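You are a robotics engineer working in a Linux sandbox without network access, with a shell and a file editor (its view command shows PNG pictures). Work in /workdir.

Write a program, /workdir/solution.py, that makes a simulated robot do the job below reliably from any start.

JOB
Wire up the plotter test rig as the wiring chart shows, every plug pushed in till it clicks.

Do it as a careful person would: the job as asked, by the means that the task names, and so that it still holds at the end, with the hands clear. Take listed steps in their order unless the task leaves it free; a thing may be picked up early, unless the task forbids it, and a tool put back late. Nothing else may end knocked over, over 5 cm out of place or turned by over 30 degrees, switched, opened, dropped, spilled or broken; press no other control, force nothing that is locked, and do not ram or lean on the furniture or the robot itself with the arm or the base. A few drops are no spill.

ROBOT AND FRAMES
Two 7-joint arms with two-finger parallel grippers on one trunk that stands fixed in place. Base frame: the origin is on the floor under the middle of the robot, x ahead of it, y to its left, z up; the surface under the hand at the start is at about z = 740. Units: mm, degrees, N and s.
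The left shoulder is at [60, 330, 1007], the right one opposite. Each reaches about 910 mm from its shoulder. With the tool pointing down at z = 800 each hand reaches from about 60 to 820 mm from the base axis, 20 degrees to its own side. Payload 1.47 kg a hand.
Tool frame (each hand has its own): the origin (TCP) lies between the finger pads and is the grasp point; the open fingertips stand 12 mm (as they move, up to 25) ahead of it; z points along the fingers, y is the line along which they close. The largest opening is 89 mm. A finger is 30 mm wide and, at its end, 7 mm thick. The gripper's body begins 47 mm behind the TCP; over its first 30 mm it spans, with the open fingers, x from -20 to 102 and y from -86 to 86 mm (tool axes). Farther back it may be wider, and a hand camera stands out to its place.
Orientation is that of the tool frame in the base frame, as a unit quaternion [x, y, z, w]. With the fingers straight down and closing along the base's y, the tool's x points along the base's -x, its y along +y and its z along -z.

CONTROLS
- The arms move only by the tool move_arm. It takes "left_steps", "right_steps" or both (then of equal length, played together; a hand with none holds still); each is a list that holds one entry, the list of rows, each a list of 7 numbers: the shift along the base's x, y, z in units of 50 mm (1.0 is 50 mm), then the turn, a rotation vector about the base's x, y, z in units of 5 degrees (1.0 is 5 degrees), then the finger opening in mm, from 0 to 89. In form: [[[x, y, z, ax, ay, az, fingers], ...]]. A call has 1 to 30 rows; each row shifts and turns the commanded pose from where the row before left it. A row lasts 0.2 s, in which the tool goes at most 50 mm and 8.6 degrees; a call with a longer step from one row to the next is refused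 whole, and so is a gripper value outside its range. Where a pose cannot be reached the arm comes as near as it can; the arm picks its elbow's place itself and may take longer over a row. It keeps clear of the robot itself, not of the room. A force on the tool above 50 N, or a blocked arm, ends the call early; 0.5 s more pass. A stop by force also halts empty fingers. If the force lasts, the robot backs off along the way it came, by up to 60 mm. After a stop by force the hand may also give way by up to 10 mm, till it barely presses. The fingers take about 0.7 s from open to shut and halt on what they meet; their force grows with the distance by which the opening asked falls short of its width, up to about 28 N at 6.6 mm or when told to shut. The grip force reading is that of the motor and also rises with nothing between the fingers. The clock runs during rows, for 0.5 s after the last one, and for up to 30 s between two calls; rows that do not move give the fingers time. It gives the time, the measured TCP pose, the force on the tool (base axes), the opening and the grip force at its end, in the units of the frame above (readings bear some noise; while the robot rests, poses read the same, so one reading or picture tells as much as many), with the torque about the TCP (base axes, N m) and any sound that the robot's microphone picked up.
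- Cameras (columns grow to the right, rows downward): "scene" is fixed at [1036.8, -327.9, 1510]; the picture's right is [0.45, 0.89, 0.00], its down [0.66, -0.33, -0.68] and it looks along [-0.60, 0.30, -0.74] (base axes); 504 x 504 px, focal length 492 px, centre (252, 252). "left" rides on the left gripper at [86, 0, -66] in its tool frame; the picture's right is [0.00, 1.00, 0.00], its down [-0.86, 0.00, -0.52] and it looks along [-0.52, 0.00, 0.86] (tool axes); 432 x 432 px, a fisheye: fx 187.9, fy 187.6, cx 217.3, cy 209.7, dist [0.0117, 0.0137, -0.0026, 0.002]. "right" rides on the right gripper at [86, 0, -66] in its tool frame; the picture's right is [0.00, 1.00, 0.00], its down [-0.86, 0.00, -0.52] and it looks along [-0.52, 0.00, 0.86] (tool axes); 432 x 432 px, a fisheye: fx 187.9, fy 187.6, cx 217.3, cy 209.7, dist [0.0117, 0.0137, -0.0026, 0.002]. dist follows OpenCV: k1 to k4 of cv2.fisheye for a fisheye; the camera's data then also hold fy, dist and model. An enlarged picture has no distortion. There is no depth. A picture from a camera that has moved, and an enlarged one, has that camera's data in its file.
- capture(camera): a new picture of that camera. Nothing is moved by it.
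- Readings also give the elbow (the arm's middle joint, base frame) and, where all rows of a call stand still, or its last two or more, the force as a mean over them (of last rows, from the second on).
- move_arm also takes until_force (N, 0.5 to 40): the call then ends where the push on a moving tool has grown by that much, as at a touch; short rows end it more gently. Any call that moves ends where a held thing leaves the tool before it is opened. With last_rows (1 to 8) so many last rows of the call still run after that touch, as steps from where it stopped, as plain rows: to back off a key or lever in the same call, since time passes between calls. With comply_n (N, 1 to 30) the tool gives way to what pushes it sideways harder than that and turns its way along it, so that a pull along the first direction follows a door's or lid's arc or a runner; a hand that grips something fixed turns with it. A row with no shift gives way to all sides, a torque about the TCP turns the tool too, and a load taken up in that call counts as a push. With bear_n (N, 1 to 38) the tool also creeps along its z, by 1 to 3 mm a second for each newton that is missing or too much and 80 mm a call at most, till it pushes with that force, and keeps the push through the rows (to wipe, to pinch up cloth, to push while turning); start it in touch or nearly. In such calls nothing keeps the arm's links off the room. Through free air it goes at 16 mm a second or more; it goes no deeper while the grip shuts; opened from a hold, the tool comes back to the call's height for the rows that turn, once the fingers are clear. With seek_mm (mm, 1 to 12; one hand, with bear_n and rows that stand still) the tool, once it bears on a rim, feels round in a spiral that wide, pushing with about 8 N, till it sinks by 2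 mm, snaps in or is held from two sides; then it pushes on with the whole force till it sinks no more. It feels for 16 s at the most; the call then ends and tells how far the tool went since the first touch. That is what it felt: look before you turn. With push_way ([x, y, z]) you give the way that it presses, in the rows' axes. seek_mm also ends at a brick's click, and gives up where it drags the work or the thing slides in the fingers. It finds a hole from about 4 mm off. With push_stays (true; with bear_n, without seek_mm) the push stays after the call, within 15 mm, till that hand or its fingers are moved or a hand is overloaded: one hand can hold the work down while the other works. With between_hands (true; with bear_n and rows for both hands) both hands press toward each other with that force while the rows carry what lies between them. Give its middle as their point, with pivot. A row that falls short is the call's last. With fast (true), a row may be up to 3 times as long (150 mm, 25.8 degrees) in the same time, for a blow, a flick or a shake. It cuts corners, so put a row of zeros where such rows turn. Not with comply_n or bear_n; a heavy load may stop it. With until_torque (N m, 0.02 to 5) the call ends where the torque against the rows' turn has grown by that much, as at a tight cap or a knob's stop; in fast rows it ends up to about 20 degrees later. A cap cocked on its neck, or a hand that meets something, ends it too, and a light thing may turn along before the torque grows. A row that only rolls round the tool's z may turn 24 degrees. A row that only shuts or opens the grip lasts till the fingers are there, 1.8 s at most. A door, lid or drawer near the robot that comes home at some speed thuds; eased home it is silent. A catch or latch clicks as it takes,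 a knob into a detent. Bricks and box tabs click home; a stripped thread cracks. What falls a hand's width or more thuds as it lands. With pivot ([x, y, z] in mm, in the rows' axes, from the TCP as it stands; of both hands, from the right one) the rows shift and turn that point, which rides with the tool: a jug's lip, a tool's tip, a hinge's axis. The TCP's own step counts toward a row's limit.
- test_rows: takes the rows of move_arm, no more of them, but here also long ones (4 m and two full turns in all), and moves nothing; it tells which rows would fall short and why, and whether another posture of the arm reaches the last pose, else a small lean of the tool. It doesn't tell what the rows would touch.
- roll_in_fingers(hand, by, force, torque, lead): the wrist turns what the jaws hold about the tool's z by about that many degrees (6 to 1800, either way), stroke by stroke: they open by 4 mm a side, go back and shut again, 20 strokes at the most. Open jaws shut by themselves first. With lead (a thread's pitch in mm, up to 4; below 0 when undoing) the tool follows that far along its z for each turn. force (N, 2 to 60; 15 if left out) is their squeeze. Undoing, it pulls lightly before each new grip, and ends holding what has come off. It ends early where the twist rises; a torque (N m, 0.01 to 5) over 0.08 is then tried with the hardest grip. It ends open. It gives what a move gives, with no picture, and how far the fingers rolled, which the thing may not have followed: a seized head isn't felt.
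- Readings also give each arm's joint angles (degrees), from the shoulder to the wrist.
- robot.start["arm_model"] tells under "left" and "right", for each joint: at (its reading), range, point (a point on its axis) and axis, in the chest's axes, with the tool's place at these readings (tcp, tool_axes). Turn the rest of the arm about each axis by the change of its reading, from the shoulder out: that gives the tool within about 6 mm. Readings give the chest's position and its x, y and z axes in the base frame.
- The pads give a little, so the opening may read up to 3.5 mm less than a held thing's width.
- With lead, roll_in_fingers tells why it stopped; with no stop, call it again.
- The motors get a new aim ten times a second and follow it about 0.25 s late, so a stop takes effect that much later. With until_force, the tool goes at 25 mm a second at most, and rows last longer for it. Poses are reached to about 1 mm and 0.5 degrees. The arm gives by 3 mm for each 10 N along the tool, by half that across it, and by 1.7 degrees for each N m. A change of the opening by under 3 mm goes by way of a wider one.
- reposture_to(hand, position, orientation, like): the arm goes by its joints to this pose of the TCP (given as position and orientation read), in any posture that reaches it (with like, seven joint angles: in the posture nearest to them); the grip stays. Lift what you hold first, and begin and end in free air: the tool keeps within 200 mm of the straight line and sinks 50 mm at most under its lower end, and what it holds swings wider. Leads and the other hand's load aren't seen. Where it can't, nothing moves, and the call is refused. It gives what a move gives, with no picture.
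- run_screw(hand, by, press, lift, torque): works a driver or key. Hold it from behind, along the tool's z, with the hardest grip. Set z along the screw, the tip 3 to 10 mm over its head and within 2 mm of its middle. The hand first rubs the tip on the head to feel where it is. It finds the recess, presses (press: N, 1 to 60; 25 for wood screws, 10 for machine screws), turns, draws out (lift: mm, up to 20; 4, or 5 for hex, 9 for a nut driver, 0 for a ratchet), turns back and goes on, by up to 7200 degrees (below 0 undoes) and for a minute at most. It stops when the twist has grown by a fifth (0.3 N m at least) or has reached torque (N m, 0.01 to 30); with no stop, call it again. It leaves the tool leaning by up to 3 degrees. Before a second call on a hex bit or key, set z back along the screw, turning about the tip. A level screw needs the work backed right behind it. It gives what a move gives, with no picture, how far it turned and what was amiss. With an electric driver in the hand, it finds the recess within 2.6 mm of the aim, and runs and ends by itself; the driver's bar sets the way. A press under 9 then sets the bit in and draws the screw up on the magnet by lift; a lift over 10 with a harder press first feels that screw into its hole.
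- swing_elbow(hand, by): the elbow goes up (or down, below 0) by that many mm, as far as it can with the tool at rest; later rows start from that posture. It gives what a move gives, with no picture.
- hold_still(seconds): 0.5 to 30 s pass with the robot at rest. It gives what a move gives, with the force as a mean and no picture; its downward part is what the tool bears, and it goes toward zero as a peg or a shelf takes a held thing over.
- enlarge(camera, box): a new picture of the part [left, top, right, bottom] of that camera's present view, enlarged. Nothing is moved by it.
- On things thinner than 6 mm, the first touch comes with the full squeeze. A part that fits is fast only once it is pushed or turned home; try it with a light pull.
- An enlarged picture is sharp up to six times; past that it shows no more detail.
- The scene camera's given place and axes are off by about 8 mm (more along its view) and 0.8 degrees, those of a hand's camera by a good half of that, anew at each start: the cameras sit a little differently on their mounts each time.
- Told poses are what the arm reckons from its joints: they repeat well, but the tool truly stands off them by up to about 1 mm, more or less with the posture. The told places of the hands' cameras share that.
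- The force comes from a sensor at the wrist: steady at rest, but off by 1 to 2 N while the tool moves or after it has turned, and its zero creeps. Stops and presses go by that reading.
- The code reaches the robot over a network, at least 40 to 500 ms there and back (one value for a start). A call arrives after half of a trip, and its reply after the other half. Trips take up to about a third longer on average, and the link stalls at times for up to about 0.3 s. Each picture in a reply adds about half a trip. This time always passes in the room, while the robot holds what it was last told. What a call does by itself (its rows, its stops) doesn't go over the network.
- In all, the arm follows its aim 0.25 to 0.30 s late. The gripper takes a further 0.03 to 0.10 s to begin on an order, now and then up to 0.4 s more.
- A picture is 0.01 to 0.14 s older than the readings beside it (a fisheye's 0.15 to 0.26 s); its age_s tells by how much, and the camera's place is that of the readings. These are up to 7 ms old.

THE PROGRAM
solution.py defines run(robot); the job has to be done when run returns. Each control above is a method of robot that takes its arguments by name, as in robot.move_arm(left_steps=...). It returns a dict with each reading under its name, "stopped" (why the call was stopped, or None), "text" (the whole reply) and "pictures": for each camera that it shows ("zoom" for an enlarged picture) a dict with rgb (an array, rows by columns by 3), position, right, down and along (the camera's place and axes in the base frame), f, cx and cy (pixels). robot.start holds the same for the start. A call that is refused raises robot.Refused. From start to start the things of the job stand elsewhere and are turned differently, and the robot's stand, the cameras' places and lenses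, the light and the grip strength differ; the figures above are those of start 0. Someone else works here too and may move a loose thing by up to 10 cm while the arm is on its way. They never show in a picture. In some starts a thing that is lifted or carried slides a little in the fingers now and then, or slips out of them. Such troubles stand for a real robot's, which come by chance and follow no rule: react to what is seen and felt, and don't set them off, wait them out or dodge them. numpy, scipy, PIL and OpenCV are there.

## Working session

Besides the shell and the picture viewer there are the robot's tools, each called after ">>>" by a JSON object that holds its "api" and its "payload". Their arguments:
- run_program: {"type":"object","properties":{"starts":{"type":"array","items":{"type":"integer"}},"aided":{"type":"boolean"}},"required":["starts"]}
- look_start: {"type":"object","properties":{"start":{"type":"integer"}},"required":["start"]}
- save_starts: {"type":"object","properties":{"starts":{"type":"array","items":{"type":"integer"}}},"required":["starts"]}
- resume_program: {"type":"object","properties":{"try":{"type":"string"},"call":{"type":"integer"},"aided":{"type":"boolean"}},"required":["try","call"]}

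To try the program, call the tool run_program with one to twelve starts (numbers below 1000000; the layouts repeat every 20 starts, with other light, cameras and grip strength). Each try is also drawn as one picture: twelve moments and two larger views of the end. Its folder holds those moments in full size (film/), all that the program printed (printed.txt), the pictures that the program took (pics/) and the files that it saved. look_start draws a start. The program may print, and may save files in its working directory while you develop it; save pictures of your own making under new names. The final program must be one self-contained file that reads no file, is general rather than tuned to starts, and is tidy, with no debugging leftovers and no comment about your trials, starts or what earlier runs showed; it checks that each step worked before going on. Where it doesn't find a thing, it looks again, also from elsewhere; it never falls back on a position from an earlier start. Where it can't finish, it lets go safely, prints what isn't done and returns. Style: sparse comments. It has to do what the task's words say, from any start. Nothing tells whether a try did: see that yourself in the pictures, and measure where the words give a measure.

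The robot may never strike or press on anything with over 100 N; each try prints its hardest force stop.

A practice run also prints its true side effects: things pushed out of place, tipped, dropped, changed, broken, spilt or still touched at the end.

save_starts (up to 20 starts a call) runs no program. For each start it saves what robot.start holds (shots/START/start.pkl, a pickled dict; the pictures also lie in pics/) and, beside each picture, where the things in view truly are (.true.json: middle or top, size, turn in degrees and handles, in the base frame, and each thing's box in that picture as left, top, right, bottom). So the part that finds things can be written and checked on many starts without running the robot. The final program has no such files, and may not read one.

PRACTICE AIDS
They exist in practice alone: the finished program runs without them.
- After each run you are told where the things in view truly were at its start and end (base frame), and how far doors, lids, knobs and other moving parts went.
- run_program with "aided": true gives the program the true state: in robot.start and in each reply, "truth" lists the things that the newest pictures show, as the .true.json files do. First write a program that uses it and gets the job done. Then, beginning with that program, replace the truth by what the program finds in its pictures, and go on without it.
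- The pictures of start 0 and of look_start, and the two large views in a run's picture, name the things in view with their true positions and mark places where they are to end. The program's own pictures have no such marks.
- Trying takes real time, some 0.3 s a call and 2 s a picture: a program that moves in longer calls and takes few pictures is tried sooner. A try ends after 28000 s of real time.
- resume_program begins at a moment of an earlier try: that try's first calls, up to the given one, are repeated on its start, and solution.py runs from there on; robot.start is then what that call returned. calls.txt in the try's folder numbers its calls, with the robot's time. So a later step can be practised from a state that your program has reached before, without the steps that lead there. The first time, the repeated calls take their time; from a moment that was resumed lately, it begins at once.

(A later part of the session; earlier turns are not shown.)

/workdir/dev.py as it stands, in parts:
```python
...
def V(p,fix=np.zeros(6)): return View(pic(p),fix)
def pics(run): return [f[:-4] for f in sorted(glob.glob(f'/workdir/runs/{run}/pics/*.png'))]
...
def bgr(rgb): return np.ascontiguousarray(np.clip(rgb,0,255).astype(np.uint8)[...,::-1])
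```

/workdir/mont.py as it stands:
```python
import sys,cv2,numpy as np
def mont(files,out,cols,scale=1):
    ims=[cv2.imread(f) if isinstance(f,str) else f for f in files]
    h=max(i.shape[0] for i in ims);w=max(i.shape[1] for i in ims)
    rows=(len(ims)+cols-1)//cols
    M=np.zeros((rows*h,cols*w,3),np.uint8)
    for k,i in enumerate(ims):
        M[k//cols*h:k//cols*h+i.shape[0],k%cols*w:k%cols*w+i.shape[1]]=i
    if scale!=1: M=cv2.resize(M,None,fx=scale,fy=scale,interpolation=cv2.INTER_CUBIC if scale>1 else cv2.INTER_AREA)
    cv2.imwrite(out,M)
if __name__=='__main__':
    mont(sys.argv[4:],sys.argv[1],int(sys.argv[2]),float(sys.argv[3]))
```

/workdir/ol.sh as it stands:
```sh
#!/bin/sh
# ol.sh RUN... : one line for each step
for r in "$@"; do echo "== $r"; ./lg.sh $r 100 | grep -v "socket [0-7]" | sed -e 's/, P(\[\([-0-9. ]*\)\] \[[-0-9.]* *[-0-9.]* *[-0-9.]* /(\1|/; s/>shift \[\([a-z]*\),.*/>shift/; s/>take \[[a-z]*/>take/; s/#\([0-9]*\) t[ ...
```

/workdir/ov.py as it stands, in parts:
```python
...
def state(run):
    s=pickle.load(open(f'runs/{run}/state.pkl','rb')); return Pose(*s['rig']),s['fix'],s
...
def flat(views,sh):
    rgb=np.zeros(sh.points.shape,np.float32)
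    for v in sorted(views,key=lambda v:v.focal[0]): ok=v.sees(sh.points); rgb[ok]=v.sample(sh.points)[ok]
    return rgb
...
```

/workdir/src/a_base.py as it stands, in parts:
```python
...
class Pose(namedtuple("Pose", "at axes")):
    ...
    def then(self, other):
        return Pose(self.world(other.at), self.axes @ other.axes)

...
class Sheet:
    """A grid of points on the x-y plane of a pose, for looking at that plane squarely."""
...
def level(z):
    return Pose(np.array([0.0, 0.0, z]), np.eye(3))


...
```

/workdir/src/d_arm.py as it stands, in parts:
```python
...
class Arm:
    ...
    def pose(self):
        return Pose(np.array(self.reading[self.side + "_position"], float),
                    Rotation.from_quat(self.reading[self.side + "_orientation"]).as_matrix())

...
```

```bash
cd /workdir; cat src/g_job.py
```

```text
    # ------------------------------------------------------------ looking at the leads

    def plugs_in(self, views, colour):
        """What may be loose plugs of that colour, as (score, pose), best first."""
        x, y = self.rig.at[:2]
        found = distinct([item for view in views
                          for item in lying_plugs(view, colour, (x - 370, x + 345), (y - 370, y + 30))])
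        seats = np.reshape([self.seat(socket).at for socket in self.seated_of(colour)], (-1, 3))
        seats = on_ray(seats, views[0], LYING_Z)
        return [(score, plug) for score, plug in found if distances(plug.at, seats) > 12
                and (self.rig.local(plug.at)[1] < -6 or abs(self.rig.local(plug.at)[0]) > 295)]

    def close_look(self, colour, guess, size=45):
        """The lying plug nearest to the guess in an enlarged picture, or None, and that picture."""
        view = self.left.look_at(guess.at + lattice([-size, size], [-size, size], [0]))
        x, y = guess.at[:2]
        found = [plug for _, plug in lying_plugs(view, colour, (x - 40, x + 40), (y - 40, y + 40))]
        starts = sorted(found, key=lambda plug: length(plug.at - guess.at))[:1] + [guess]
        fits = [fit_plug(view, colour, Pose(np.array([*start.at[:2], TABLE_Z + z]),
                                            turn([0, 0, heading(start.axes[:, 1])]) @ turn([0, roll, 0])),
                         [6, 6, 1.5, 8, 8, 15])
                for start in starts for z, roll in ((PLUG_HEIGHT / 2, 0), (PLUG_WIDTH / 2, 90))]
        plug, support = max(fits, key=lambda fit: fit[1])
        return Pose(plug.at, turn([0, 0, heading(plug.axes[:, 1])])) if support > 0.55 else None, view

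    def cables_in(self, views, x_range, y_range):
        sheet = Sheet(self.rig, x_range, y_range, 1.5)
        return {colour: cable_points(views, colour, sheet, [boot_of(self.seat(s)) for s in self.seated_of(colour)],
                                     self.lying) for colour in COLOURS}

    def overview(self, x):
        """Enlarged pictures of the table from above that place, leaving out what is far from it."""
        self.left.opening = 89.0
        self.travel(self.left, self.lookout(x), 880)
        patches = [lattice(xs, ys, [0]) for xs in ([-340, -80], [-135, 135], [80, 340])
                   for ys in ([-380, -160], [-215, 0]) if abs(np.mean(xs) - x) < 250]
        return [self.left.look_at(self.rig.world(patch), rest=patch is patches[0]) for patch in patches]

    def checked_plugs(self, views, colour):
        plugs = []
        for _, guess in self.plugs_in(views, colour)[:4]:
            if len(plugs + self.seated_of(colour)) < 2:
                plug, _ = self.close_look(colour, guess)
                if plug and distances(plug.at, [known.at for known in plugs]) > 11:
                    plugs.append(plug)
        return plugs

    def look_over(self, colour):
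        """Find all loose plugs and cables; the plugs of this colour are checked closely."""
        views = self.overview(0)
        for other in COLOURS:
            count = (2 - len(self.seated_of(other))) * (other != colour)
            found = self.plugs_in(views, other)[:count] if count else []
            self.lying[other] = [plug for score, plug in found if score > 0.8]
        for x in (0, -170, 110):
            self.lying[colour] = self.checked_plugs(self.overview(x) if x else views, colour)
            if self.lying[colour]:
                break
        self.cables = self.cables_in(views, (-320, 335), (-390, -9))

    def look_again(self, colour, seen):
        """The plug and the cables round it, from close above."""
        plug, view = self.close_look(colour, seen)
        if plug is None:
            raise Trouble(f"the {colour} plug is no longer where it was seen")
        self.lying[colour] = [plug] + [other for other in self.lying[colour]
                                       if distances(other.at, [seen.at, plug.at]) > 11]
        x, y, _ = self.rig.local(plug.at)
        for other, points in self.cables_in([view], (x - 50, x + 50), (y - 50, min(y + 50, -9))).items():
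            old = self.cables[other]
            self.cables[other] = np.vstack([points, old[~view.sees(old) | (distances(old, plug.at) > 50)]])
        return plug

    def other_cables(self, colour):
        return np.vstack([points for other, points in self.cables.items() if other != colour])

    def fixed_cables(self, colour):
        return np.vstack([np.zeros((0, 3)), *(points for other, points in self.cables.items()
                                              if other != colour and self.seated_of(other))])

    def is_crossed(self, colour):
        """Whether another cable may lie over this lead."""
        own = np.vstack([self.cables[colour], *(plug.world(SPINE) for plug in self.lying[colour])])
        return colour != self.on_top and distances(own, self.other_cables(colour)).min(initial=np.inf) < 5

    def is_right_one(self, colour, plug):
        """A lead keeps the bend in which it lies, and coils if its plugs are seated crosswise."""
        points = self.cables[colour]
        return sweep(plug, points) <= min((sweep(other, points) for other in self.lying[colour]
                                           if other is not plug), default=0)

    # ------------------------------------------------------------ choosing a grip

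    def fits_socket(self, hold, socket, spare=0.0, room=4.0):
        """Whether the left hand can bring a plug that it holds so into the socket."""
        tools = [tool_for(self.seat(socket, back), hold) for back in (0, STANDOFF)]
        obstacles = self.obstacles(but=self.seat(socket))
        return all(self.left.spare(tool) > spare and obstacles.room(tool, 24) > room for tool in tools)

    def free_grips(self, colour, thing, size, options, arms):
        """Those grips on the thing that an arm reaches with the hand clear of all else."""
        obstacles = self.obstacles(True, None if size == CABLE else thing)
        others, fixed = self.other_cables(colour), self.fixed_cables(colour)
        if size != CABLE and distances(thing.world(SPINE - [0, 8, 0]), fixed).min() < 4:
            return
        own, others = (points[distances(points, thing.at) < 80] for points in (self.cables[colour], others))
        for option, arm in itertools.product(options, arms):
            grip = table_grip(arm, thing, size, *option)
            if (arm.spare(grip.tool) > 0 and (size == CABLE or pad_share(grip.hold) > 0.22)
                    and not fouls(grip, own, others)
                    and grip.tool.world(hand_points(grip.opening))[:, 2].min() > TABLE_Z + option[0] - 0.1
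                    and all(obstacles.room(grip.tool.moved(-up * grip.tool.axes[:, 2]), grip.opening) > 2
                            for up in (0, 15, 30, 50))):
                yield grip

    def plugging_grip(self, colour, plug, socket):
        grips = self.free_grips(colour, plug, PLUG, PLUGGING_GRIPS, [self.left])
        return next((grip for grip in grips if self.fits_socket(grip.hold, socket)), None)

    def shifting_grip(self, colour, plug):
        return next(self.free_grips(colour, plug, PLUG, SHIFTING_GRIPS, [self.left, self.right]), None)

    def tries(self, thing, within=8.0):
        return sum(distances(place, thing.at) < within for place in self.tried)

    # ------------------------------------------------------------ picking up and setting down

    def hover(self, colour, grip):
        """Bring the hand over the thing and see that it is still there."""
        if grip.arm is self.right:
            self.travel(self.left, LEFT_PARK, 1060)
        grip.arm.opening = 40.0
        above = grip.tool.moved(-70 * grip.tool.axes[:, 2])
        self.travel(grip.arm, above, min(above.at[2], 860))
        around = grip.tool.then(grip.hold).at + lattice(range(-20, 21), range(-20, 21), [0])
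        if coloured([grip.arm.look_at(around)], around, colour).mean() < 0.03:
            raise Trouble(f"the {colour} lead is no longer where it was seen")

    def close_on(self, colour, grip):
        arm = grip.arm
        arm.opening = grip.opening
        way = [grip.tool.moved(-up * grip.tool.axes[:, 2]) for up in (60, 20)]
        if length(turn_vector(arm.pose.axes @ grip.tool.axes.T)) > 15:
            self.travel(arm, way[0])
        arm.move(*way, stride=20, within=0.8)
        if arm.feel(grip.tool) > 4.0:
            raise Trouble("the fingers came down on something")
        arm.set_fingers(0.0)
        if not -3.6 < arm.gap - grip.width < 1.2:
            raise Trouble(f"the fingers closed to {arm.gap:.0f} mm, not {grip.width:.0f}")
        self.held = colour, grip

    def take(self, colour, plug, choose):
        """Grip the lying plug as choose says and lift it; False if it was lying on its side."""
        self.tried.append(plug.at)
        grip = choose(plug)
        self.hover(colour, grip)
        if grip.arm is self.left:
            plug = self.look_again(colour, plug)
            grip = choose(plug)
            if grip is None or grip.arm is not self.left:
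                raise Trouble(f"the {colour} plug cannot be gripped where it lies")
        self.close_on(colour, grip)
        self.lying[colour] = [other for other in self.lying[colour] if other is not plug]
        square = grip.arm.gap > PLUG_WIDTH - 1.5
        if not square:
            roll = TOPPLING_ROLL * (-1) ** (self.setbacks[colour] + len(self.tried) // 2)
            self.held = colour, grip._replace(hold=Pose(grip.hold.at, turn([roll, 0, 0]) @ grip.hold.axes))
        back = grip.arm.pose.moved(-18 * plug.axes[:, 1] + 8 * UP)
        if grip.arm.spare(back) < 0 or distances(plug.world([0, NOSE_END, 0]), self.other_cables(colour)) > 15:
            back = grip.arm.pose.moved(8 * UP)
        grip.arm.move(back, back.moved(15 * UP), stride=8)
        return square

    def clear_places(self, colour, near):
        """Poses in which the left hand could take a plug of that colour squarely, best first."""
        places = self.rig.world(lattice(range(-252, 220, 6), range(-250, -64, 12), [PLUG_HEIGHT / 2]))
        spine = places[:, None] + lattice([0], range(-30, 21, 10), [0]) @ self.rig.axes.T
        cables = self.other_cables(colour)
        low = cables[:, 2] < TABLE_Z + 6
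        plugs = [plug.world(SPINE) for found in self.lying.values() for plug in found]
        cost = length(places - near) + 80 * (distances(places, self.tried) < 15)
        for points, needed, weight in ((cables[low], 14, 30), (cables[low], 26, 4), (cables[~low], 36, 40),
                                       (plugs, 42, 40)):
            cost += weight * np.maximum(needed - distances(spine, points).min(1), 0)
        for socket in self.seated_of(colour):
            cost += 1e4 * (distances(places, boot_of(self.seat(socket))) > CABLE_LENGTH - 90)
        poses = (Pose(place, self.rig.axes) for place in places[np.argsort(cost)])
        return (pose for pose in poses if self.left.spare(tool_for(pose, hold_of(11, 20))) > 10)

    def set_down(self, tool):
        """Lower the hand toward that pose until it touches, and let go."""
        arm = self.held[1].arm
        arm.move(tool.moved(20 * UP), stride=10)
        arm.feel(tool.moved(-6 * UP), 4.0)
        arm.move(arm.pose.moved(2 * UP))
        self.let_go(arm)

    def lay_down(self):
        """Set what is held down in a clear place."""
        colour, grip = self.held
        arm, obstacles = grip.arm, self.obstacles(True)
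        for place in self.clear_places(colour, arm.pose.then(grip.hold).at):
            tool = tool_for(place, grip.hold)
            if arm.spare(tool) > 5 and obstacles.room(tool, 28) > 3:
                self.travel(arm, tool.moved(45 * UP), tool.at[2] + 45, 20)
                return self.set_down(tool)
        raise Trouble("there is no place to set the plug down")

    def let_go(self, arm):
        """Open the fingers and draw them back; the right hand goes out of the way."""
        if arm.opening == 0:
            arm.set_fingers(arm.gap + 10)
        self.held = None
        arm.move(arm.pose.moved(-45 * arm.pose.axes[:, 2]), stride=15)
        if arm is self.right:
            self.travel(arm, RIGHT_PARK, 900)

    def shift(self, colour):
        """Move one of the lead's plugs to a clear place; tells whether one could be gripped."""
        for plug in self.lying[colour]:
            if self.tries(plug) < 2 and self.shifting_grip(colour, plug):
                self.take(colour, plug, lambda seen: self.shifting_grip(colour, seen))
                self.lay_down()
                return True
        return False

    def upright(self, x, y, z, yaw):
        """The pose, fingers straight down, that has the held thing about there and so headed."""
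        grip = self.held[1]
        tool = tool_for(self.placed(x, y, z, yaw), grip.hold)
        return Pose(tool.at, attitude(grip.arm.angles(tool.axes)[0]))

    def hoist(self, hanging):
        """Lift the held lead from among the others, and lay it on top of them with its plugs to the left."""
        colour, grip = self.held
        arm, thing = grip.arm, grip.arm.pose.then(grip.hold)
        (x, y, _), yaw, top = self.rig.local(thing.at), heading(thing.axes[:, 1]), hanging + 60
        landing = np.array([LANDING_X, LANDING_Y + 30 * (self.setbacks[colour] % 3)])
        columns = np.linspace([x, min(y, -120)], landing, 11)
        column = next((xy for xy in columns if arm.spare(self.upright(*xy, top, yaw)) > -130), landing)
        self.lying[colour] = []
        arm.move(arm.pose.moved(40 * UP), self.upright(*column, 0.6 * top, yaw), self.upright(*column, top, yaw),
                 self.upright(*landing, top, 0), stride=18)
        arm.play(np.zeros((10, 6)))
        end = landing + [min(0.85 * hanging, 230), 0]
        arm.move(self.upright(*landing, hanging + 10, 0), self.upright(*end, 35, 0), stride=15)
        self.on_top = colour
        self.set_down(self.upright(*end, 4, 0))

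    def fetch(self, colour):
        """Take a loose lead by its middle and lay it out afresh; tells whether it could be gripped."""
        points = self.cables[colour]
        if not len(points):
            return False
        ends = [plug.at for plug in self.lying[colour]] or [points[points[:, 1].argmax()]]
        spots = points[(points[:, 2] < TABLE_Z + 6) & (distances(points, ends) > 42)]
        for near in spots[np.argsort(np.abs(distances(spots, ends) - CABLE_LENGTH / 2))][::8]:
            spot = straight_stretch(points, near)
            if spot is None or self.tries(spot, 15):
                continue
            for grip in self.free_grips(colour, spot, CABLE, CABLE_GRIPS, [self.left, self.right]):
                self.tried.append(spot.at)
                self.hover(colour, grip)
                self.close_on(colour, grip)
                self.hoist(HANGING - min(1.1 * distances(spot.at, ends), HANGING / 2))
                return True
        return False

    # ------------------------------------------------------------ plugging in

    def measure_hold(self, view):
        """Note where the plug now is in the left hand; tells whether that is much as before."""
        colour, grip = self.held
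        tool = self.left.pose
        doubt = [3, 5, 5, 10, 8 if self.left.gap > PLUG_WIDTH + 1.5 else 1, 1.5]
        best = (None, 0.0)
        for along, pitch in lattice([0, -4, 4, -8, 8, -12], [0, -12, 12, -25, 25]):
            fit = fit_plug(view, colour, tool.then(grip.hold), doubt, "sides", [0, along, 0, pitch, 0, 0])
            best = max(best, fit, key=lambda item: item[1])
            if best[1] > 0.85:
                break
        if best[1] < 0.6:
            raise Trouble(f"the {colour} plug is not seen between the fingers")
        hold = tool.inverse().then(best[0])
        self.held = colour, grip._replace(hold=hold)
        return length(hold.at - grip.hold.at) < 4 and length(turn_vector(hold.axes @ grip.hold.axes.T)) < 5

    def line_up(self, socket):
        """Look at plug and socket together; gives the plug's pose when it is home."""
        front = front_of(self.rig, self.xs[socket])
        for _ in range(3):
            self.left.move(tool_for(self.seat(socket, STANDOFF), self.hold), stride=15)
            view = self.left.look_at(np.vstack([self.left.pose.then(self.hold).world(SIGNS * [14, 30, 10]),
                                                front.world(SIGNS * [14, 12, 0])]))
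            as_before = self.measure_hold(view)
            if pad_share(self.hold) < 0.12 or not self.fits_socket(self.hold, socket, -6, 0):
                raise Trouble("the plug has slid too far in the fingers")
            if as_before:
                break
        seen = find_socket(view, front, socket < 4, 4)
        return self.seat(socket).moved(0 if seen is None else seen - front.at)

    @property
    def hold(self):
        return self.held[1].hold

    def push_home(self):
        """Push the held plug in, feeling for the hole; tells whether it clicked."""
        before = len(self.left.sounds)
        self.left.play(np.zeros((3, 6)), bear_n=15, seek_mm=4, push_way=self.rig.axes[:, 1].tolist())
        sounds = self.left.sounds[before:]
        return sounds.rfind("snap") > sounds.rfind("pop")

    def plug_in(self, socket):
        """Carry the held plug to the socket, push it in till it clicks and let it go."""
        standoff = tool_for(self.seat(socket, STANDOFF), self.hold)
        self.travel(self.left, standoff, standoff.at[2] + 30, 20)
        for _ in range(3):
            home = self.line_up(socket)
            near, gap = home.moved(-(NOSE_END - BODY_END + 3) * home.axes[:, 1]), self.left.gap
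            self.left.move(tool_for(near, self.hold), stride=10, within=0.8)
            if abs(self.left.gap - gap) < 0.6 and self.push_home():
                self.seated.add(socket)
                self.tried.clear()
                return self.let_go(self.left)
            self.left.move(self.left.pose.moved(-20 * home.axes[:, 1]), stride=5)
        raise Trouble("the plug does not go in")

    def is_far(self, socket):
        return self.left.spare(tool_for(self.seat(socket, STANDOFF), hold_of(11, 19, 10))) < 4

    def hold_for(self, socket):
        """The plainest hold with which the left hand works at that socket."""
        if self.is_far(socket):
            holds = [hold_of(10, 16, tilt, roll) for roll in (37, 39, 35, 33, 41, 31, 43, 45) for tilt in (8, 3, 14)]
        else:
            holds = [hold_of(11, 18, tilt) for tilt in (5, 10, 15)]
        hold = next((hold for hold in holds if self.fits_socket(hold, socket, 4, 2.5)), None)
        if hold is None:
            raise Trouble("a socket is out of reach")
        return hold

    def unplug(self, socket, bound_for):
        """Draw the plug out of the socket with the hold that it needs for the other one."""
        hold = self.hold_for(bound_for)
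        width = PLUG_DIAGONAL if self.is_far(bound_for) else PLUG_WIDTH
        grip = Grip(self.left, tool_for(self.seat(socket), hold), width + 11, hold, width)
        self.left.opening = grip.opening
        self.travel(self.left, grip.tool.moved(-60 * grip.tool.axes[:, 2]))
        self.close_on(self.wanted[socket], grip)
        self.seated.discard(socket)
        sounds = self.left.sounds
        self.left.move(self.left.pose.moved(-STANDOFF * self.rig.axes[:, 1]), stride=4)
        self.left.sounds = sounds

    def take_out(self, socket):
        self.unplug(socket, socket)
        self.lay_down()
        self.on_top = None

    def check_sockets(self):
        """Look at the seated plugs; one that is not home no longer counts."""
        self.left.sounds = self.right.sounds = ""
        self.left.opening = 89.0
        self.travel(self.left, self.lookout(), 880)
        for socket in sorted(self.seated):
            seat = self.seat(socket)
            view = self.left.look_at(seat.world(SIGNS * 30))
            plug, support = fit_plug(view, self.wanted[socket], seat, [1.5, 5, 0.3, 3, 3, 3], "nose")
            if support < 0.5 or abs(seat.local(plug.at)[1]) > 3:
                self.seated.discard(socket)

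    # ------------------------------------------------------------ the order of work

    def leads_to_do(self):
        """Far sockets come first, while there is room for the slanted hand at the controller."""
        devices = sorted(range(4, 8), key=lambda s: (not self.is_far(s), self.xs[s] < 0, -abs(self.xs[s])))
        return [colour for colour in (self.wanted[socket] for socket in devices)
                if len(self.seated_of(colour)) < 2 and self.setbacks[colour] < MOST_SETBACKS]

    def rearrange(self, colour, must):
        """Change how the lead lies, so that its next plug can be taken; tells whether that was done."""
        seated = self.seated_of(colour)
        if not seated:
            return self.fetch(colour) or (must and self.shift(colour))
        if self.is_crossed(colour) or len(self.tried) > 2 or not self.shift(colour):
            self.take_out(seated[0])
        return True

    def pick(self, colour, socket):
        """Take a plug for the socket, or else rearrange the lead; tells whether one is held."""
        self.look_over(colour)
        seated = self.seated_of(colour)
        ready = [plug for plug in self.lying[colour] if self.plugging_grip(colour, plug, socket)]
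        first = [plug for plug in ready if not self.tries(plug) and (seated or self.is_right_one(colour, plug))]
        free = colour == self.on_top or (len(ready + seated) == 2 and not self.is_crossed(colour))
        if not (first and free) and self.rearrange(colour, not first):
            self.setbacks[colour] += 1
            return False
        if not first:
            self.tried.clear()
            raise Trouble(f"the {colour} lead cannot be gripped where it lies")
        if not self.take(colour, first[0], lambda seen: self.plugging_grip(colour, seen, socket)):
            raise Trouble(f"the {colour} plug was lying on its side")
        self.on_top = colour
        return True

    def advance(self, colour):
        """Plug in one end of the lead, the right one first, or do what has to come before that.

        A far socket is reached only with a slanted grip, which the table leaves no room for:
        the lead's socket on the controller holds the plug while the hand takes that grip.
        """
        own, device = self.sockets_of(colour)
        by_way_of = device not in self.seated and self.is_far(device)
        socket = own if by_way_of else max({own, device} - self.seated, key=lambda s: self.xs[s])
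        if by_way_of and own - 1 in self.seated:
            return self.take_out(own - 1)
        if socket not in self.seated:
            if not self.pick(colour, socket):
                return
            self.plug_in(socket)
        if by_way_of:
            self.unplug(own, device)
            self.plug_in(device)

    def recover(self):
        """Set down what is held and bring both hands into free air."""
        if self.held and self.held[1].arm.holds:
            try:
                self.lay_down()
            except Trouble as trouble:
                print(f"Letting go where it is: {trouble}.")
        self.held = None
        for arm in (self.left, self.right):
            try:
                if arm.pose.at[2] < 860 or arm.opening == 0 or (
                        arm is self.right and length(arm.pose.at - RIGHT_PARK.at) > 20):
                    self.let_go(arm)
            except Trouble:
                arm.stuck = True
            if arm.stuck:
                arm.unwind()

    def wire(self):
        troubled = False
        for _ in range(MOST_STEPS):
            colour = None
            try:
                if troubled:
                    self.recover()
                    troubled = False
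                if "pop" in self.left.sounds + self.right.sounds or not self.leads_to_do():
                    self.check_sockets()
                if not self.leads_to_do():
                    return
                colour = self.leads_to_do()[0]
                self.advance(colour)
            except (Trouble, self.robot.Refused) as trouble:
                print(f"Trying again: {trouble}.")
                troubled = True
                if colour:
                    self.setbacks[colour] += 1
        self.recover()


def run(robot):
    job = Job(robot)
    try:
        job.survey()
        job.wire()
        job.travel(job.left, job.lookout(), 900)
    except (Trouble, robot.Refused) as trouble:
        print(f"Stopped: {trouble}.")
    left_over = [colour for colour in COLOURS if len(job.seated_of(colour)) < 2]
    if left_over:
        print("Not fully plugged in:", ", ".join(left_over))
```

```bash
cd /workdir; cat src/c_plug.py; cat debug.py; cat ed.py; cat olc.sh; cat t16.py; ls runs | tail -30
```

```text
# ---------------------------------------------------------------- plugs

PLUG_WIDTH, PLUG_HEIGHT, BODY_END, NOSE_END, BOOT_END = 16.0, 13.0, 13.0, 22.0, -23.0
LYING_Z = TABLE_Z + PLUG_HEIGHT / 2
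SIGNS = lattice([-1, 1], [-1, 1], [-1, 1])


def block(half, bevel):
    return np.vstack([SIGNS * (np.array(half) - bevel * (1 - way)) for way in np.eye(3)])


def ring(radius, y):
    angles = np.linspace(0, 2 * np.pi, 16, endpoint=False)
    return np.array([radius * np.cos(angles), 0 * angles + y, radius * np.sin(angles)]).T


PARTS = {"boot": np.vstack([ring(4.1, -BODY_END), ring(2.75, BOOT_END)]),
         "body": block([PLUG_WIDTH / 2, BODY_END, PLUG_HEIGHT / 2], 1.2),
         "nose": block([5.0, 4.5, 2.5], 0.4) + [0, NOSE_END - 4.5, 0]}
SPOTS = {"body": lattice([-5, 0, 5], [-9, -3, 3, 9.5], [5]),
         "beside": np.vstack([lattice([-13, 13], [-8, 0, 8], [0]), lattice([-8, 8], [-23, 22], [0])]),
         "boot": lattice([-1, 1], [-17, -20], [1.5]),
         "nose": lattice([-2, 2], [18.5, 20.5], [2.5]),
         "by nose": np.array([[-9, 21, 0], [9, 21, 0], [0, 28, 0]], float)}


def boot_of(plug):
    return plug.world([0.0, BOOT_END, 0.0])


def whiteness(rgb):
    return rgb.min(-1) / (rgb.max(-1) + 25)


def plug_scores(view, colour, guess, steps):
    """How much like a plug the view looks with guess changed by each step (shift, turn)."""
    turns = turn(steps[:, 3:])
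    rgb = {name: view.sample(guess.world(np.einsum("nij,mj->nmi", turns, spots) + steps[:, None, :3]))
           for name, spots in SPOTS.items()}
    body, beside = (np.clip(tint(rgb[name], colour) - 0.5, 0, 1).mean(1) for name in ("body", "beside"))
    bright = rgb["body"].max(-1).mean(1, keepdims=True) + 10
    boot = np.clip((0.95 - rgb["boot"].max(-1) / bright) / 0.55, 0, 1).mean(1)
    nose = whiteness(rgb["nose"]) - whiteness(rgb["by nose"]).mean(1, keepdims=True)
    return 0.5 * (body - beside) + 0.25 * boot + 0.25 * np.clip(nose / 0.14, 0, 1).mean(1)


def stepped(pose, step):
    return pose.then(Pose(step[:3], turn(step[3:])))


def best_step(view, colour, guess, steps):
    scores = plug_scores(view, colour, guess, steps)
    near = np.flatnonzero(scores > scores.max() - 0.03)
    near = near[length(steps[near, 3:] - steps[scores.argmax(), 3:]) < 30]
    return stepped(guess, steps[near].mean(0)), float(scores.max())


def lying_plugs(view, colour, x_range, y_range):
    """The plugs of this colour that lie in that part of the table, as (score, pose), best first."""
    sheet = Sheet(level(LYING_Z + 3), x_range, y_range, 1.5)
    mask = (tint(view.sample(sheet.points), colour) > 1).astype(np.float32)
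    full = cv2.filter2D(mask, -1, disc(5) / disc(5).sum())
    full *= (cv2.blur(mask, (27, 27)) < 0.55) & view.sees(sheet.points, 4)
    steps = lattice(range(-6, 7, 2), range(-6, 7, 2), [0], [0], [0], range(-180, 180, 10))
    finer = lattice(range(-3, 4), range(-3, 4), [0], [0], [0], range(-16, 17, 4))
    found = []
    for _ in range(8):
        if full.max() < 0.6:
            break
        row, column = np.unravel_index(cv2.blur(full, (5, 5)).argmax(), full.shape)
        cv2.circle(full, (int(column), int(row)), 9, 0, -1)
        seed = Pose(sheet.point([column, row]) - 3 * UP, np.eye(3))
        plug, score = best_step(view, colour, best_step(view, colour, seed, steps)[0], finer)
        if score > 0.55:
            found.append((score, plug))
    return distinct(found)


def distinct(found):
    kept = []
    for score, plug in sorted(found, key=lambda item: -item[0]):
        if all(length(plug.at - other.at) > 13 for _, other in kept):
            kept.append((score, plug))
    return kept


def outline(view, plug, hidden):
    """Points on the plug's visible outline: their part, place on the plug and outward way."""
    order = list(PARTS) if plug.local(view.pose.at)[1] < 0 else list(PARTS)[::-1]
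    names, places, ways, nearer = [], [], [], []
    for name in [name for name in order if name != hidden]:
        corners = PARTS[name]
        uv = view.project(plug.world(corners)).astype(np.float32)
        hull = cv2.convexHull(uv, returnPoints=False).ravel()
        for a, b in zip(hull, np.roll(hull, -1)):
            count = max(1, round(length(corners[b] - corners[a]) / 1.5))
            way = unit((uv[b] - uv[a])[::-1] * [1, -1])
            if hidden == "sides" and name == "body" and abs(way[0]) > 0.9:
                continue
            for share in (np.arange(count) + 0.5) / count:
                place = corners[a] + share * (corners[b] - corners[a])
                pixel = (uv[a] + share * (uv[b] - uv[a])).tolist()
                if place[1] > BOOT_END + 1 and all(
                        cv2.pointPolygonTest(shape, pixel, True) < -2 for shape in nearer):
                    names.append(name)
                    places.append(place)
                    ways.append(way)
        nearer.append(uv[hull])
    return np.array(names), np.array(places), np.array(ways)


def edges_near(view, colour, plug, reach, hidden):
    """The outline's points with the pixels of the edges found across them and their strength."""
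    names, places, ways = outline(view, plug, hidden)
    per_mm = view.focal[0] / length(plug.at - view.pose.at)
    offsets = np.arange(-round(reach * 10) - 8, round(reach * 10) + 9) * 0.1 * per_mm
    start = view.project(plug.world(places))
    lines = start[:, None] + ways[:, None] * offsets[:, None]
    aside = ways[:, None, ::-1] * [1, -1] * 0.3 * per_mm
    rgb = sum(look_up(view.rgb, lines + k * aside) for k in (-1, 0, 1)) / 3
    coloured = np.clip(tint(rgb, colour) / 2, 0, 1)
    looks = np.select([names[:, None] == "body", names[:, None] == "nose"],
                      [coloured, whiteness(rgb) * 4], -np.log(rgb.max(-1) + 15) * 1.5)
    looks = cv2.blur(looks.astype(np.float32), (7, 1))
    change = np.clip(looks[:, 3:-13] - looks[:, 13:-3], 0, 1)
    slope = length(rgb[:, 10:-6] - rgb[:, 6:-10]) / (length(rgb[:, 8:-8]).mean(1, keepdims=True) + 30)
    strength = change * slope * np.exp(-0.5 * (offsets[8:-8] / (reach * per_mm)) ** 2)
    best = strength.argmax(1)
    weights = np.sqrt(np.clip(strength.max(1) / 0.12, 0, 1))
    return places, ways, start + ways * offsets[8:-8][best, None], weights, per_mm


def fit_plug(view, colour, guess, doubt, hidden=None, start=(0,) * 6):
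    """The plug's pose from its outline, and the share of the outline that bears it out.

    doubt tells how far off guess may be, along and about the plug's own axes. hidden is
    "sides" for a plug between the fingers and "nose" for one in a socket.
    """
    step = np.array(start, float)
    for reach in (3.0, 2.0, 1.2, 0.8, 0.6):
        places, ways, edges, weights, per_mm = edges_near(view, colour, stepped(guess, step), reach, hidden)

        def misses(q):
            return ((view.project(stepped(guess, q).world(places)) - edges) * ways).sum(1) / per_mm

        for _ in range(3):
            trust = weights / np.sqrt(1 + (misses(step) / (0.3 * reach)) ** 2) / 0.3
            step = solve(lambda q: np.concatenate([misses(q) * trust, q / np.array(doubt)]), step)
    return stepped(guess, step), float(np.mean((np.abs(misses(step)) < 0.35) & (weights > 0.4)))


def solve(misses, start):
    """One step of Gauss and Newton toward the least squared misses."""
    now = misses(start)
    slopes = np.array([misses(start + 0.01 * way) - now for way in np.eye(len(start))]).T / 0.01
    return start - np.linalg.lstsq(slopes, now, rcond=None)[0]


# ---- development only
import time as _time, traceback as _tb, builtins as _b, pickle as _pk
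np.set_printoptions(precision=1, suppress=True, linewidth=200)
_LOG = []
_N = [0]
def _log(*a):
    _LOG.append(" ".join(str(x) for x in a))
def _fmt(x):
    if isinstance(x, Pose):
        return f"P({x.at} {turn_vector(x.axes)})"
    if isinstance(x, Grip):
        return f"G({x.arm.side} {x.tool.at} {x.arm.angles(x.tool.axes)} o{x.opening:.0f} h{x.hold.at} sp{x.arm.spare(x.tool):.0f})"
    if callable(x): return "fn"
    if isinstance(x, Arm): return x.side
    if isinstance(x, View): return "V"
    if isinstance(x, (list, tuple)): return "[" + ", ".join(_fmt(i) for i in x) + "]"
    if isinstance(x, np.ndarray) and x.size > 12: return "A"
    if isinstance(x, float): return f"{x:.2f}"
    return str(x)
_D = [0]
def _wrap(cls, name):
    f = getattr(cls, name, None)
    if f is None: return
    def g(self, *a, **k):
        _log("  " * _D[0] + f">{name}", _fmt(a))
        _D[0] += 1
        try:
            r = f(self, *a, **k)
        except Exception as e:
            _log("  " * _D[0] + f"!{name}", e)
            raise
        finally:
            _D[0] -= 1
        if r is not None: _log("  " * _D[0] + f"<{name}", _fmt(r))
        return r
    setattr(cls, name, g)
for _n in [n for n in vars(Job) if callable(getattr(Job, n)) and not n.startswith("_") and n not in
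           "seat placed sockets_of seated_of obstacles travel lookout face_corners view_from fits_socket free_grips is_far leads_to_do read_chart read_rig plugs_in cables_in other_cables fixed_cables future_cables tries clear_places hold_for upright is_right_one overview".split()]:
    _wrap(Job, _n)
_fit = fit_plug
def fit_plug(*a, **k):
    r = _fit(*a, **k)
    if _LOG and _LOG[-1].lstrip().startswith("fits"): _LOG[-1] += f" {r[1]:.2f}"
    else: _log("  " * _D[0] + f"fits {r[1]:.2f}")
    return r
class _Robot:
    def __init__(s, r): s._r = r; s.start = r.start; s.Refused = r.Refused
    def __getattr__(s, n):
        def g(**k):
            _N[0] += 1
            r = getattr(s._r, n)(**k)
            if n == "move_arm":
                for h in ("left", "right"):
                    if np.linalg.norm(r[h + "_contact_force"]) > 22: print("FORCE", _N[0], h, r[h + "_contact_force"])
                h = "left" if "left_steps" in k else "right"
                rows = k[h + "_steps"][0]
                if len(rows) > 1 or any(rows[0][:6]) or r["stopped"] or r.get("heard") or abs(r[h + "_finger_gap"] - rows[0][6]) > 2:
                    _log("  " * _D[0] + f"#{_N[0]} t{r['clock']:.0f} {h[0]} n{len(rows)}", r[h + "_position"], "F", r[h + "_contact_force"], "g", r[h + "_finger_gap"],
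                         [x for x in k if not x.endswith("steps")] or "", (r["stopped"] or "")[:150], r.get("heard") or "", r.get(f"the {h} tool went since the first touch") or "",
                         "el", [round(v) for v in r[h + "_elbow"]])
            else:
                _log("  " * _D[0] + f"#{_N[0]} {n}", (r["left_position"], r["left_elbow"], r["stopped"], r["left_finger_gap"]) if n == "swing_elbow" else "")
            return r
        return g
_init = Job.__init__
_J = []
def _i(self, robot):
    _init(self, robot); _J.append(self)
Job.__init__ = _i
MOST_STEPS = 45
_run = run
def run(robot):
    try:
        _run(_Robot(robot))
    except Exception:
        print(_tb.format_exc()[-900:])
    j = _J[0]
    print("seated", sorted(j.seated), "t", round(j.left.reading["clock"]))
    _log("rig", _fmt(j.rig), j.xs, j.left.fix.round(2).tolist(), j.wanted)
    open("log.txt", "w").write("\n".join(_LOG) + "\n")
    _pk.dump(dict(rig=j.rig and tuple(j.rig), xs=j.xs, fix=j.left.fix, wanted=j.wanted), open("state.pkl", "wb"))
def sub(path, old, new, count=1):
    p='/workdir/src/'+path; s=open(p).read()
    assert old in s, (path, old[:60])
    open(p,'w').write(s.replace(old,new) if count==0 else s.replace(old,new,count))
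def between(path, start, end, new):
    p='/workdir/src/'+path; s=open(p).read()
    a=s.index(start); b=s.index(end,a+1) if end else len(s)
    open(p,'w').write(s[:a]+new+s[b:])
#!/bin/sh
./ol.sh "$@" | sed -e 's/take([^)]*)/take/g; s/ plug_in / in/g; s/ unplug [^;]*; pop#[0-9]* / un/g; s/ recover//; s/!advance//' | tr '\n' ' ' | sed 's/==/\n==/g; s/>adv//g'; echo
from dev import *
import ov
from t9 import fake
ims=[]
for run in '023_start42 023_start43 023_start46 023_start48 023_start49 023_start54 023_start58 022_start37 022_start39 020_start7 021_start29 021_start28'.split():
    rig,fix,st=ov.state(run); j=Job(fake(int(run.split('start')[1])%20)); j.rig,j.xs,j.wanted=rig,st['xs'],st['wanted']
    P=[p for p in pics(run) if p.endswith('zoom')]; N=[int(p.split('/')[-1][:-5]) for p in P]
    i=next(i for i in range(len(P)) if N[i+5]-N[i]==5 and V(P[i]).pose.axes[2,2]<-.97); views=[V(p,fix) for p in P[i:i+6]]
    for o in COLOURS: j.lying[o]=[p for s,p in j.plugs_in(views,o)[:2] if s>0.7]
    j.cables=j.cables_in(views,(-320,335),(-390,-9)); out=[]
    for a in COLOURS:
        for b in COLOURS:
            if a!=b:
                lo=j.cables[b]; m=lo[KDTree(lo[:,:2]).query_pairs(11,output_type='ndarray')].mean(1)
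                n=np.sum((distances(m,lo)>2)&(distances(m,j.cables[a])<1.2))
                if n: out.append(f'{a[0]}>{b[0]} {n}')
    im=bgr(ov.flat(views,Sheet(rig.then(level(3)),(-330,330),(-360,-10),1.5))); cv2.putText(im,run[9:]+' '+' '.join(out),(4,im.shape[0]-5),0,.55,(255,255,255),2); ims.append(im)
mont(ims,'v/a.png',3,1)
print(lies_over(np.zeros((0,3)),np.zeros((0,3))), lies_over(j.cables['red'],np.zeros((0,3))), lies_over(np.zeros((0,3)),j.cables['red']))
019_start21
019_start35
020_start14
020_start3
020_start5
020_start7
021_start22
021_start23
021_start25
021_start26
021_start27
021_start28
021_start29
021_start32
021_start34
021_start37
021_start38
021_start39
022_start37
022_start39
023_start42
023_start43
023_start45
023_start46
023_start47
023_start48
023_start49
023_start52
023_start54
023_start58
```

```bash
cd /workdir; python3 t16.py; cat ov.py; cat dev.py; cat t9.py | head -30; ./olc.sh 023_start49 023_start54 023_start48
```

```text
False False False
from dev import *
import sys,pickle
def state(run):
    s=pickle.load(open(f'runs/{run}/state.pkl','rb')); return Pose(*s['rig']),s['fix'],s
def groups(run):
    rig,fix,_=state(run)
    P=[p for p in pics(run) if p.endswith('zoom')]; J=[json.load(open(p+'.json')) for p in P]; N=[int(p.split('/')[-1][:-5]) for p in P]
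    i=0; out=[]
    while i<len(P)-5:
        if N[i+5]-N[i]==5 and J[i]['along'][2]<-0.97 and abs(J[i]['position'][0]-rig.at[0])<20: out.append((N[i],[V(p,fix) for p in P[i:i+6]])); i+=6
        else: i+=1
    return out
def flat(views,sh):
    rgb=np.zeros(sh.points.shape,np.float32)
    for v in sorted(views,key=lambda v:v.focal[0]): ok=v.sees(sh.points); rgb[ok]=v.sample(sh.points)[ok]
    return rgb
def overviews(run,step=1.7,masks=False):
    rig,fix,_=state(run); out=[]; last=None
    sh=Sheet(rig.then(level(5)),(-420,420) if masks else (-340,340),(-420,20),step)
    for n,views in groups(run):
        rgb=flat(views,sh); im=bgr(rgb)
        m=np.array([coloured(views,sh.points,c) for c in COLOURS])
        if masks:
            for k,col in enumerate(((0,0,255),(0,255,255),(0,255,0),(255,0,0))): im[m[k]]=col
        m=m[:,20:,20:-20]
        if last is not None and sum((a&~cv2.dilate(b.astype(np.uint8),disc(2)).astype(bool)).sum() for a,b in zip(m,last))<20: continue
        last=m
        cv2.putText(im,run[9:]+' '+str(n),(4,im.shape[0]-5),0,.5,(255,255,255),1); out.append(im)
    return out
if __name__=='__main__':
    n=int(os.environ.get('N',16)); a=int(os.environ.get('A',0)); st=float(os.environ.get('S',2))
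    mont([im for r in sys.argv[1:] for im in overviews(r,st,'M' in os.environ)[a:a+n]],'v/a.png',4 if st>1.8 else 3 if st>1.4 else 2,1)
import json,glob,cv2,numpy as np,os
exec(''.join(open(f).read() for f in sorted(glob.glob('/workdir/src/*.py'))))
np.set_printoptions(precision=2,suppress=True,linewidth=200)
def pic(p):
    c=json.load(open(p+'.json')); c['rgb']=cv2.imread(p+'.png')[:,:,::-1].copy(); return c
def V(p,fix=np.zeros(6)): return View(pic(p),fix)
def pics(run): return [f[:-4] for f in sorted(glob.glob(f'/workdir/runs/{run}/pics/*.png'))]
def save(name,rgb): cv2.imwrite('/workdir/v/'+name,np.clip(rgb,0,255).astype(np.uint8)[...,::-1])
from mont import mont
def bgr(rgb): return np.ascontiguousarray(np.clip(rgb,0,255).astype(np.uint8)[...,::-1])
from dev import *
from t5 import truth
import pickle
class R: pass
def fake(s):
    r=R(); r.start=pickle.load(open(f'shots/{s}/start.pkl','rb')); return r
RX={s:594 if s in (5,6,7,8,9,12,13,16,18) else 544 for s in range(20)}
RY={s:64 if s in (4,11,17) else 214 if s==9 else 114 for s in range(20)}
XS=np.array([-60,-20,20,60,-235,-145,145,235.])
def job(s):
    j=Job(fake(s)); j.rig=Pose(np.array([RX[s],RY[s],740.]),np.eye(3)); j.xs=XS; return j
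if __name__=='__main__':
  for s in range(20):
    j=job(s); o=[]
    for c in ('blue','green','yellow','red'):
        for t in sorted([t for t in truth(s) if t['name'].startswith(c)],key=lambda t:t['centre'][0]):
            p=Pose(np.array(t['centre'],float),turn([0,0,t['yaw']])); l=j.rig.local(p.at)
            sp=j.left.spare(table_grip(j.left,p,2,11,-5,0,0,3).tool)
            o.append(f"{c[0]}{l[0]:4.0f},{l[1]:4.0f}{'!' if sp<0 else ' '}")
    h=j.far_hold(7)
    print(f'{s:2d}',RX[s],' '.join(o),'roll',round(j.left.angles(tool_for(j.seat(7),h).axes)[2]),j.is_far(6), round(j.left.spare(tool_for(j.seat(6, STANDOFF), hold_of(11, 19, 5)))))

== 023_start49  ance [blue] take in[1] un in[7]  [blue] take in[1]  [green] fetch  [green] take in[3] un in[6]; <push_home False;  the left arm did not get there (it fell short) lay_down  [green] take in[3] un in[6]  [green] take in[3]  [red] fetch  [red] take in[2]  [red] take in[4]  [yellow] fetch;  the fingers closed to 9 mm, not 4  [yellow] fetch shift [yellow];  the yellow lead cannot be gripped where it lies  [yellow] fetch shift [yellow];  the yellow lead cannot be gripped where it lies  [yellow] fetch shift [yellow];  the yellow lead cannot be gripped where it lies  [yellow] fetch shift [yellow];  the yellow lead cannot be gripped where it lies  [yellow] fetch shift [yellow];  the yellow lead cannot be gripped where it lies  [yellow] fetch shift [yellow];  the yellow lead cannot be gripped where it lies  [yellow] fetch shift [yellow];  the yellow lead cannot be gripped where it lies  [yellow] fetch shift [yellow];  the yellow lead cannot be gripped where it lies  [yellow] fetch shift [yellow];  the yellow lead cannot be gripped where it lies  [yellow] fetch shift [yellow];  the yellow lead cannot be gripped where it lies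  [yellow] fetch shift [yellow];  the yellow lead cannot be gripped where it lies  [yellow] fetch shift [yellow];  the yellow lead cannot be gripped where it lies  [yellow] fetch shift [yellow];  the yellow lead cannot be gripped where it lies  [yellow] fetch shift [yellow];  the yellow lead cannot be gripped where it lies  [yellow] fetch shift [yellow];  the yellow lead cannot be gripped where it lies  [yellow] fetch shift [yellow];  the yellow lead cannot be gripped where it lies  [yellow] fetch shift [yellow];  the yellow lead cannot be gripped where it lies  [yellow] fetch shift [yellow];  the yellow lead cannot be gripped where it lies  [yellow] fetch shift [yellow];  the yellow lead cannot be gripped where it lies check_sockets;  
== 023_start54  ance [blue] fetch  [blue] take in[1] un in[7]  [blue] take in[1]  [green] take in[6]  [green] take in[3]  [red] fetch  [red] take in[2]  [red] take in[4]  [yellow] fetch  [yellow] take in[0]  [yellow] take in[5] check_sockets;  
== 023_start48  ance [blue] fetch  [blue] take in[1] un in[7]  [blue] take;  the blue plug cannot be gripped where it lies  [blue] shift [blue] take lay_down; #157 t220 r n21 [329.9, -539.9, 1080.8] F [-0.5, 0.7, -0.3] g 25.9 thud   [blue] take in[1]  [green] fetch  [green] take in[3] un in[6]  [green] take in[3]  [red] fetch  [red] fetch  [red] take in[2]  [red] take in[4]  [yellow] fetch  [yellow] take in[0]  [yellow] take in[5] check_sockets;  
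```

View /workdir/v/a.png

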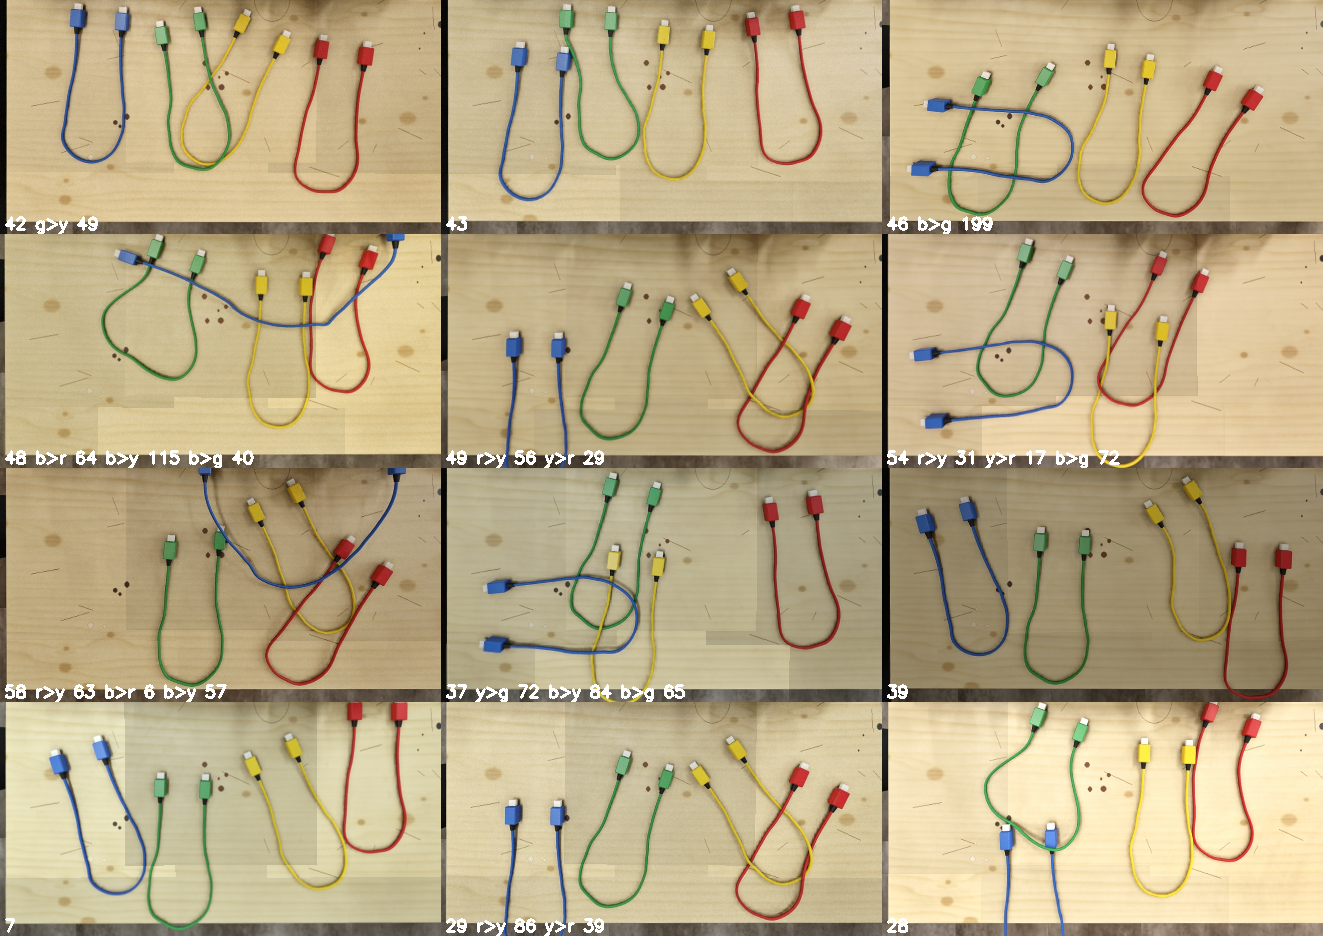

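```bash
cd /workdir; cat > t17.py <<'E'
from dev import *
import ov
ims=[]
for run,xr,yr in (('023_start49',(20,300),(-350,-40)),('023_start54',(-70,210),(-350,-40))):
    rig,fix,st=ov.state(run)
    P=[p for p in pics(run) if p.endswith('zoom')]; N=[int(p.split('/')[-1][:-5]) for p in P]
    i=next(i for i in range(len(P)) if N[i+5]-N[i]==5 and V(P[i]).pose.axes[2,2]<-.97); views=[V(p,fix) for p in P[i:i+6]]
    ims.append(bgr(ov.flat(views,Sheet(rig.then(level(3)),xr,yr,0.5))))
mont(ims,'v/b.png',2,1)
E
python3 t17.py; S=2 python3 ov.py 023_start49 023_start54; grep -n "fetch\|hoist\|close_on\|set_down" runs/023_start49/log.txt | head -40
```

```text
69:        >close_on [blue, G(left [441.8  25.9 766.7] [-1.1  0.  -0. ] o28 h[-11.    0.   20.2] sp228)]
97:      >close_on [blue, G(left [566.1 189.1 790.4] [-0.1  8.  37. ] o31 h[-10.   0.  16.] sp303)]
158:        >close_on [blue, G(left [476.   49.8 766.7] [90.4  0.  -0. ] o28 h[-11.    0.   20.2] sp214)]
208:        >fetch [green]
212:          >close_on [green, G(left [505.  -99.4 764.7] [-109.6    0.    -0. ] o32 h[-0.   0.  22.4] sp98)]
216:          >hoist [240.37]
221:            >set_down [P([538.9 -15.2 766.3] [ 127.2 -127.3   -0. ])]
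227:        <fetch True
268:        >close_on [green, G(left [352.8  29.  766.7] [95.  0. -0.] o28 h[-11.    0.   20.2] sp296)]
294:      >close_on [green, G(left [646.5 189.  790.7] [-0.1  8.  35. ] o31 h[-10.   0.  16.] sp224)]
368:        >close_on [green, G(left [598.1  29.6 766.7] [ 7.8  0.  -0. ] o28 h[-11.    0.   20.2] sp100)]
395:      >close_on [green, G(left [646.5 189.  790.7] [-0.1  8.  35. ] o31 h[-10.   0.  16.] sp224)]
449:        >close_on [green, G(left [438.7 -22.  766.7] [97.2  0.  -0. ] o28 h[-11.    0.   20.2] sp199)]
502:        >fetch [red]
507:          >close_on [red, G(right [717.9 -98.2 764.7] [38.7  0.  -0. ] o32 h[-0.   0.  22.4] sp18)]
513:          >hoist [240.12]
518:            >set_down [P([538.7 -15.2 766.3] [127.3 127.2   0. ])]
525:        <fetch True
566:        >close_on [red, G(left [340.8  26.1 766.7] [98.7  0.  -0. ] o28 h[-11.    0.   20.2] sp302)]
621:        >close_on [red, G(left [360.1 -57.5 767.9] [98.4  5.  -0. ] o28 h[-11.    0.   22.5] sp215)]
676:        >fetch [yellow]
681:          >close_on [yellow, G(right [ 701.1 -159.2  764.7] [178.6   0.   -0. ] o32 h[-0.   0.  22.4] sp52)]
685:            !close_on the fingers closed to 9 mm, not 4
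686:          !fetch the fingers closed to 9 mm, not 4
722:        >fetch [yellow]
723:        <fetch False
758:        >fetch [yellow]
759:        <fetch False
794:        >fetch [yellow]
795:        <fetch False
830:        >fetch [yellow]
831:        <fetch False
866:        >fetch [yellow]
867:        <fetch False
902:        >fetch [yellow]
903:        <fetch False
938:        >fetch [yellow]
939:        <fetch False
974:        >fetch [yellow]
975:        <fetch False
```

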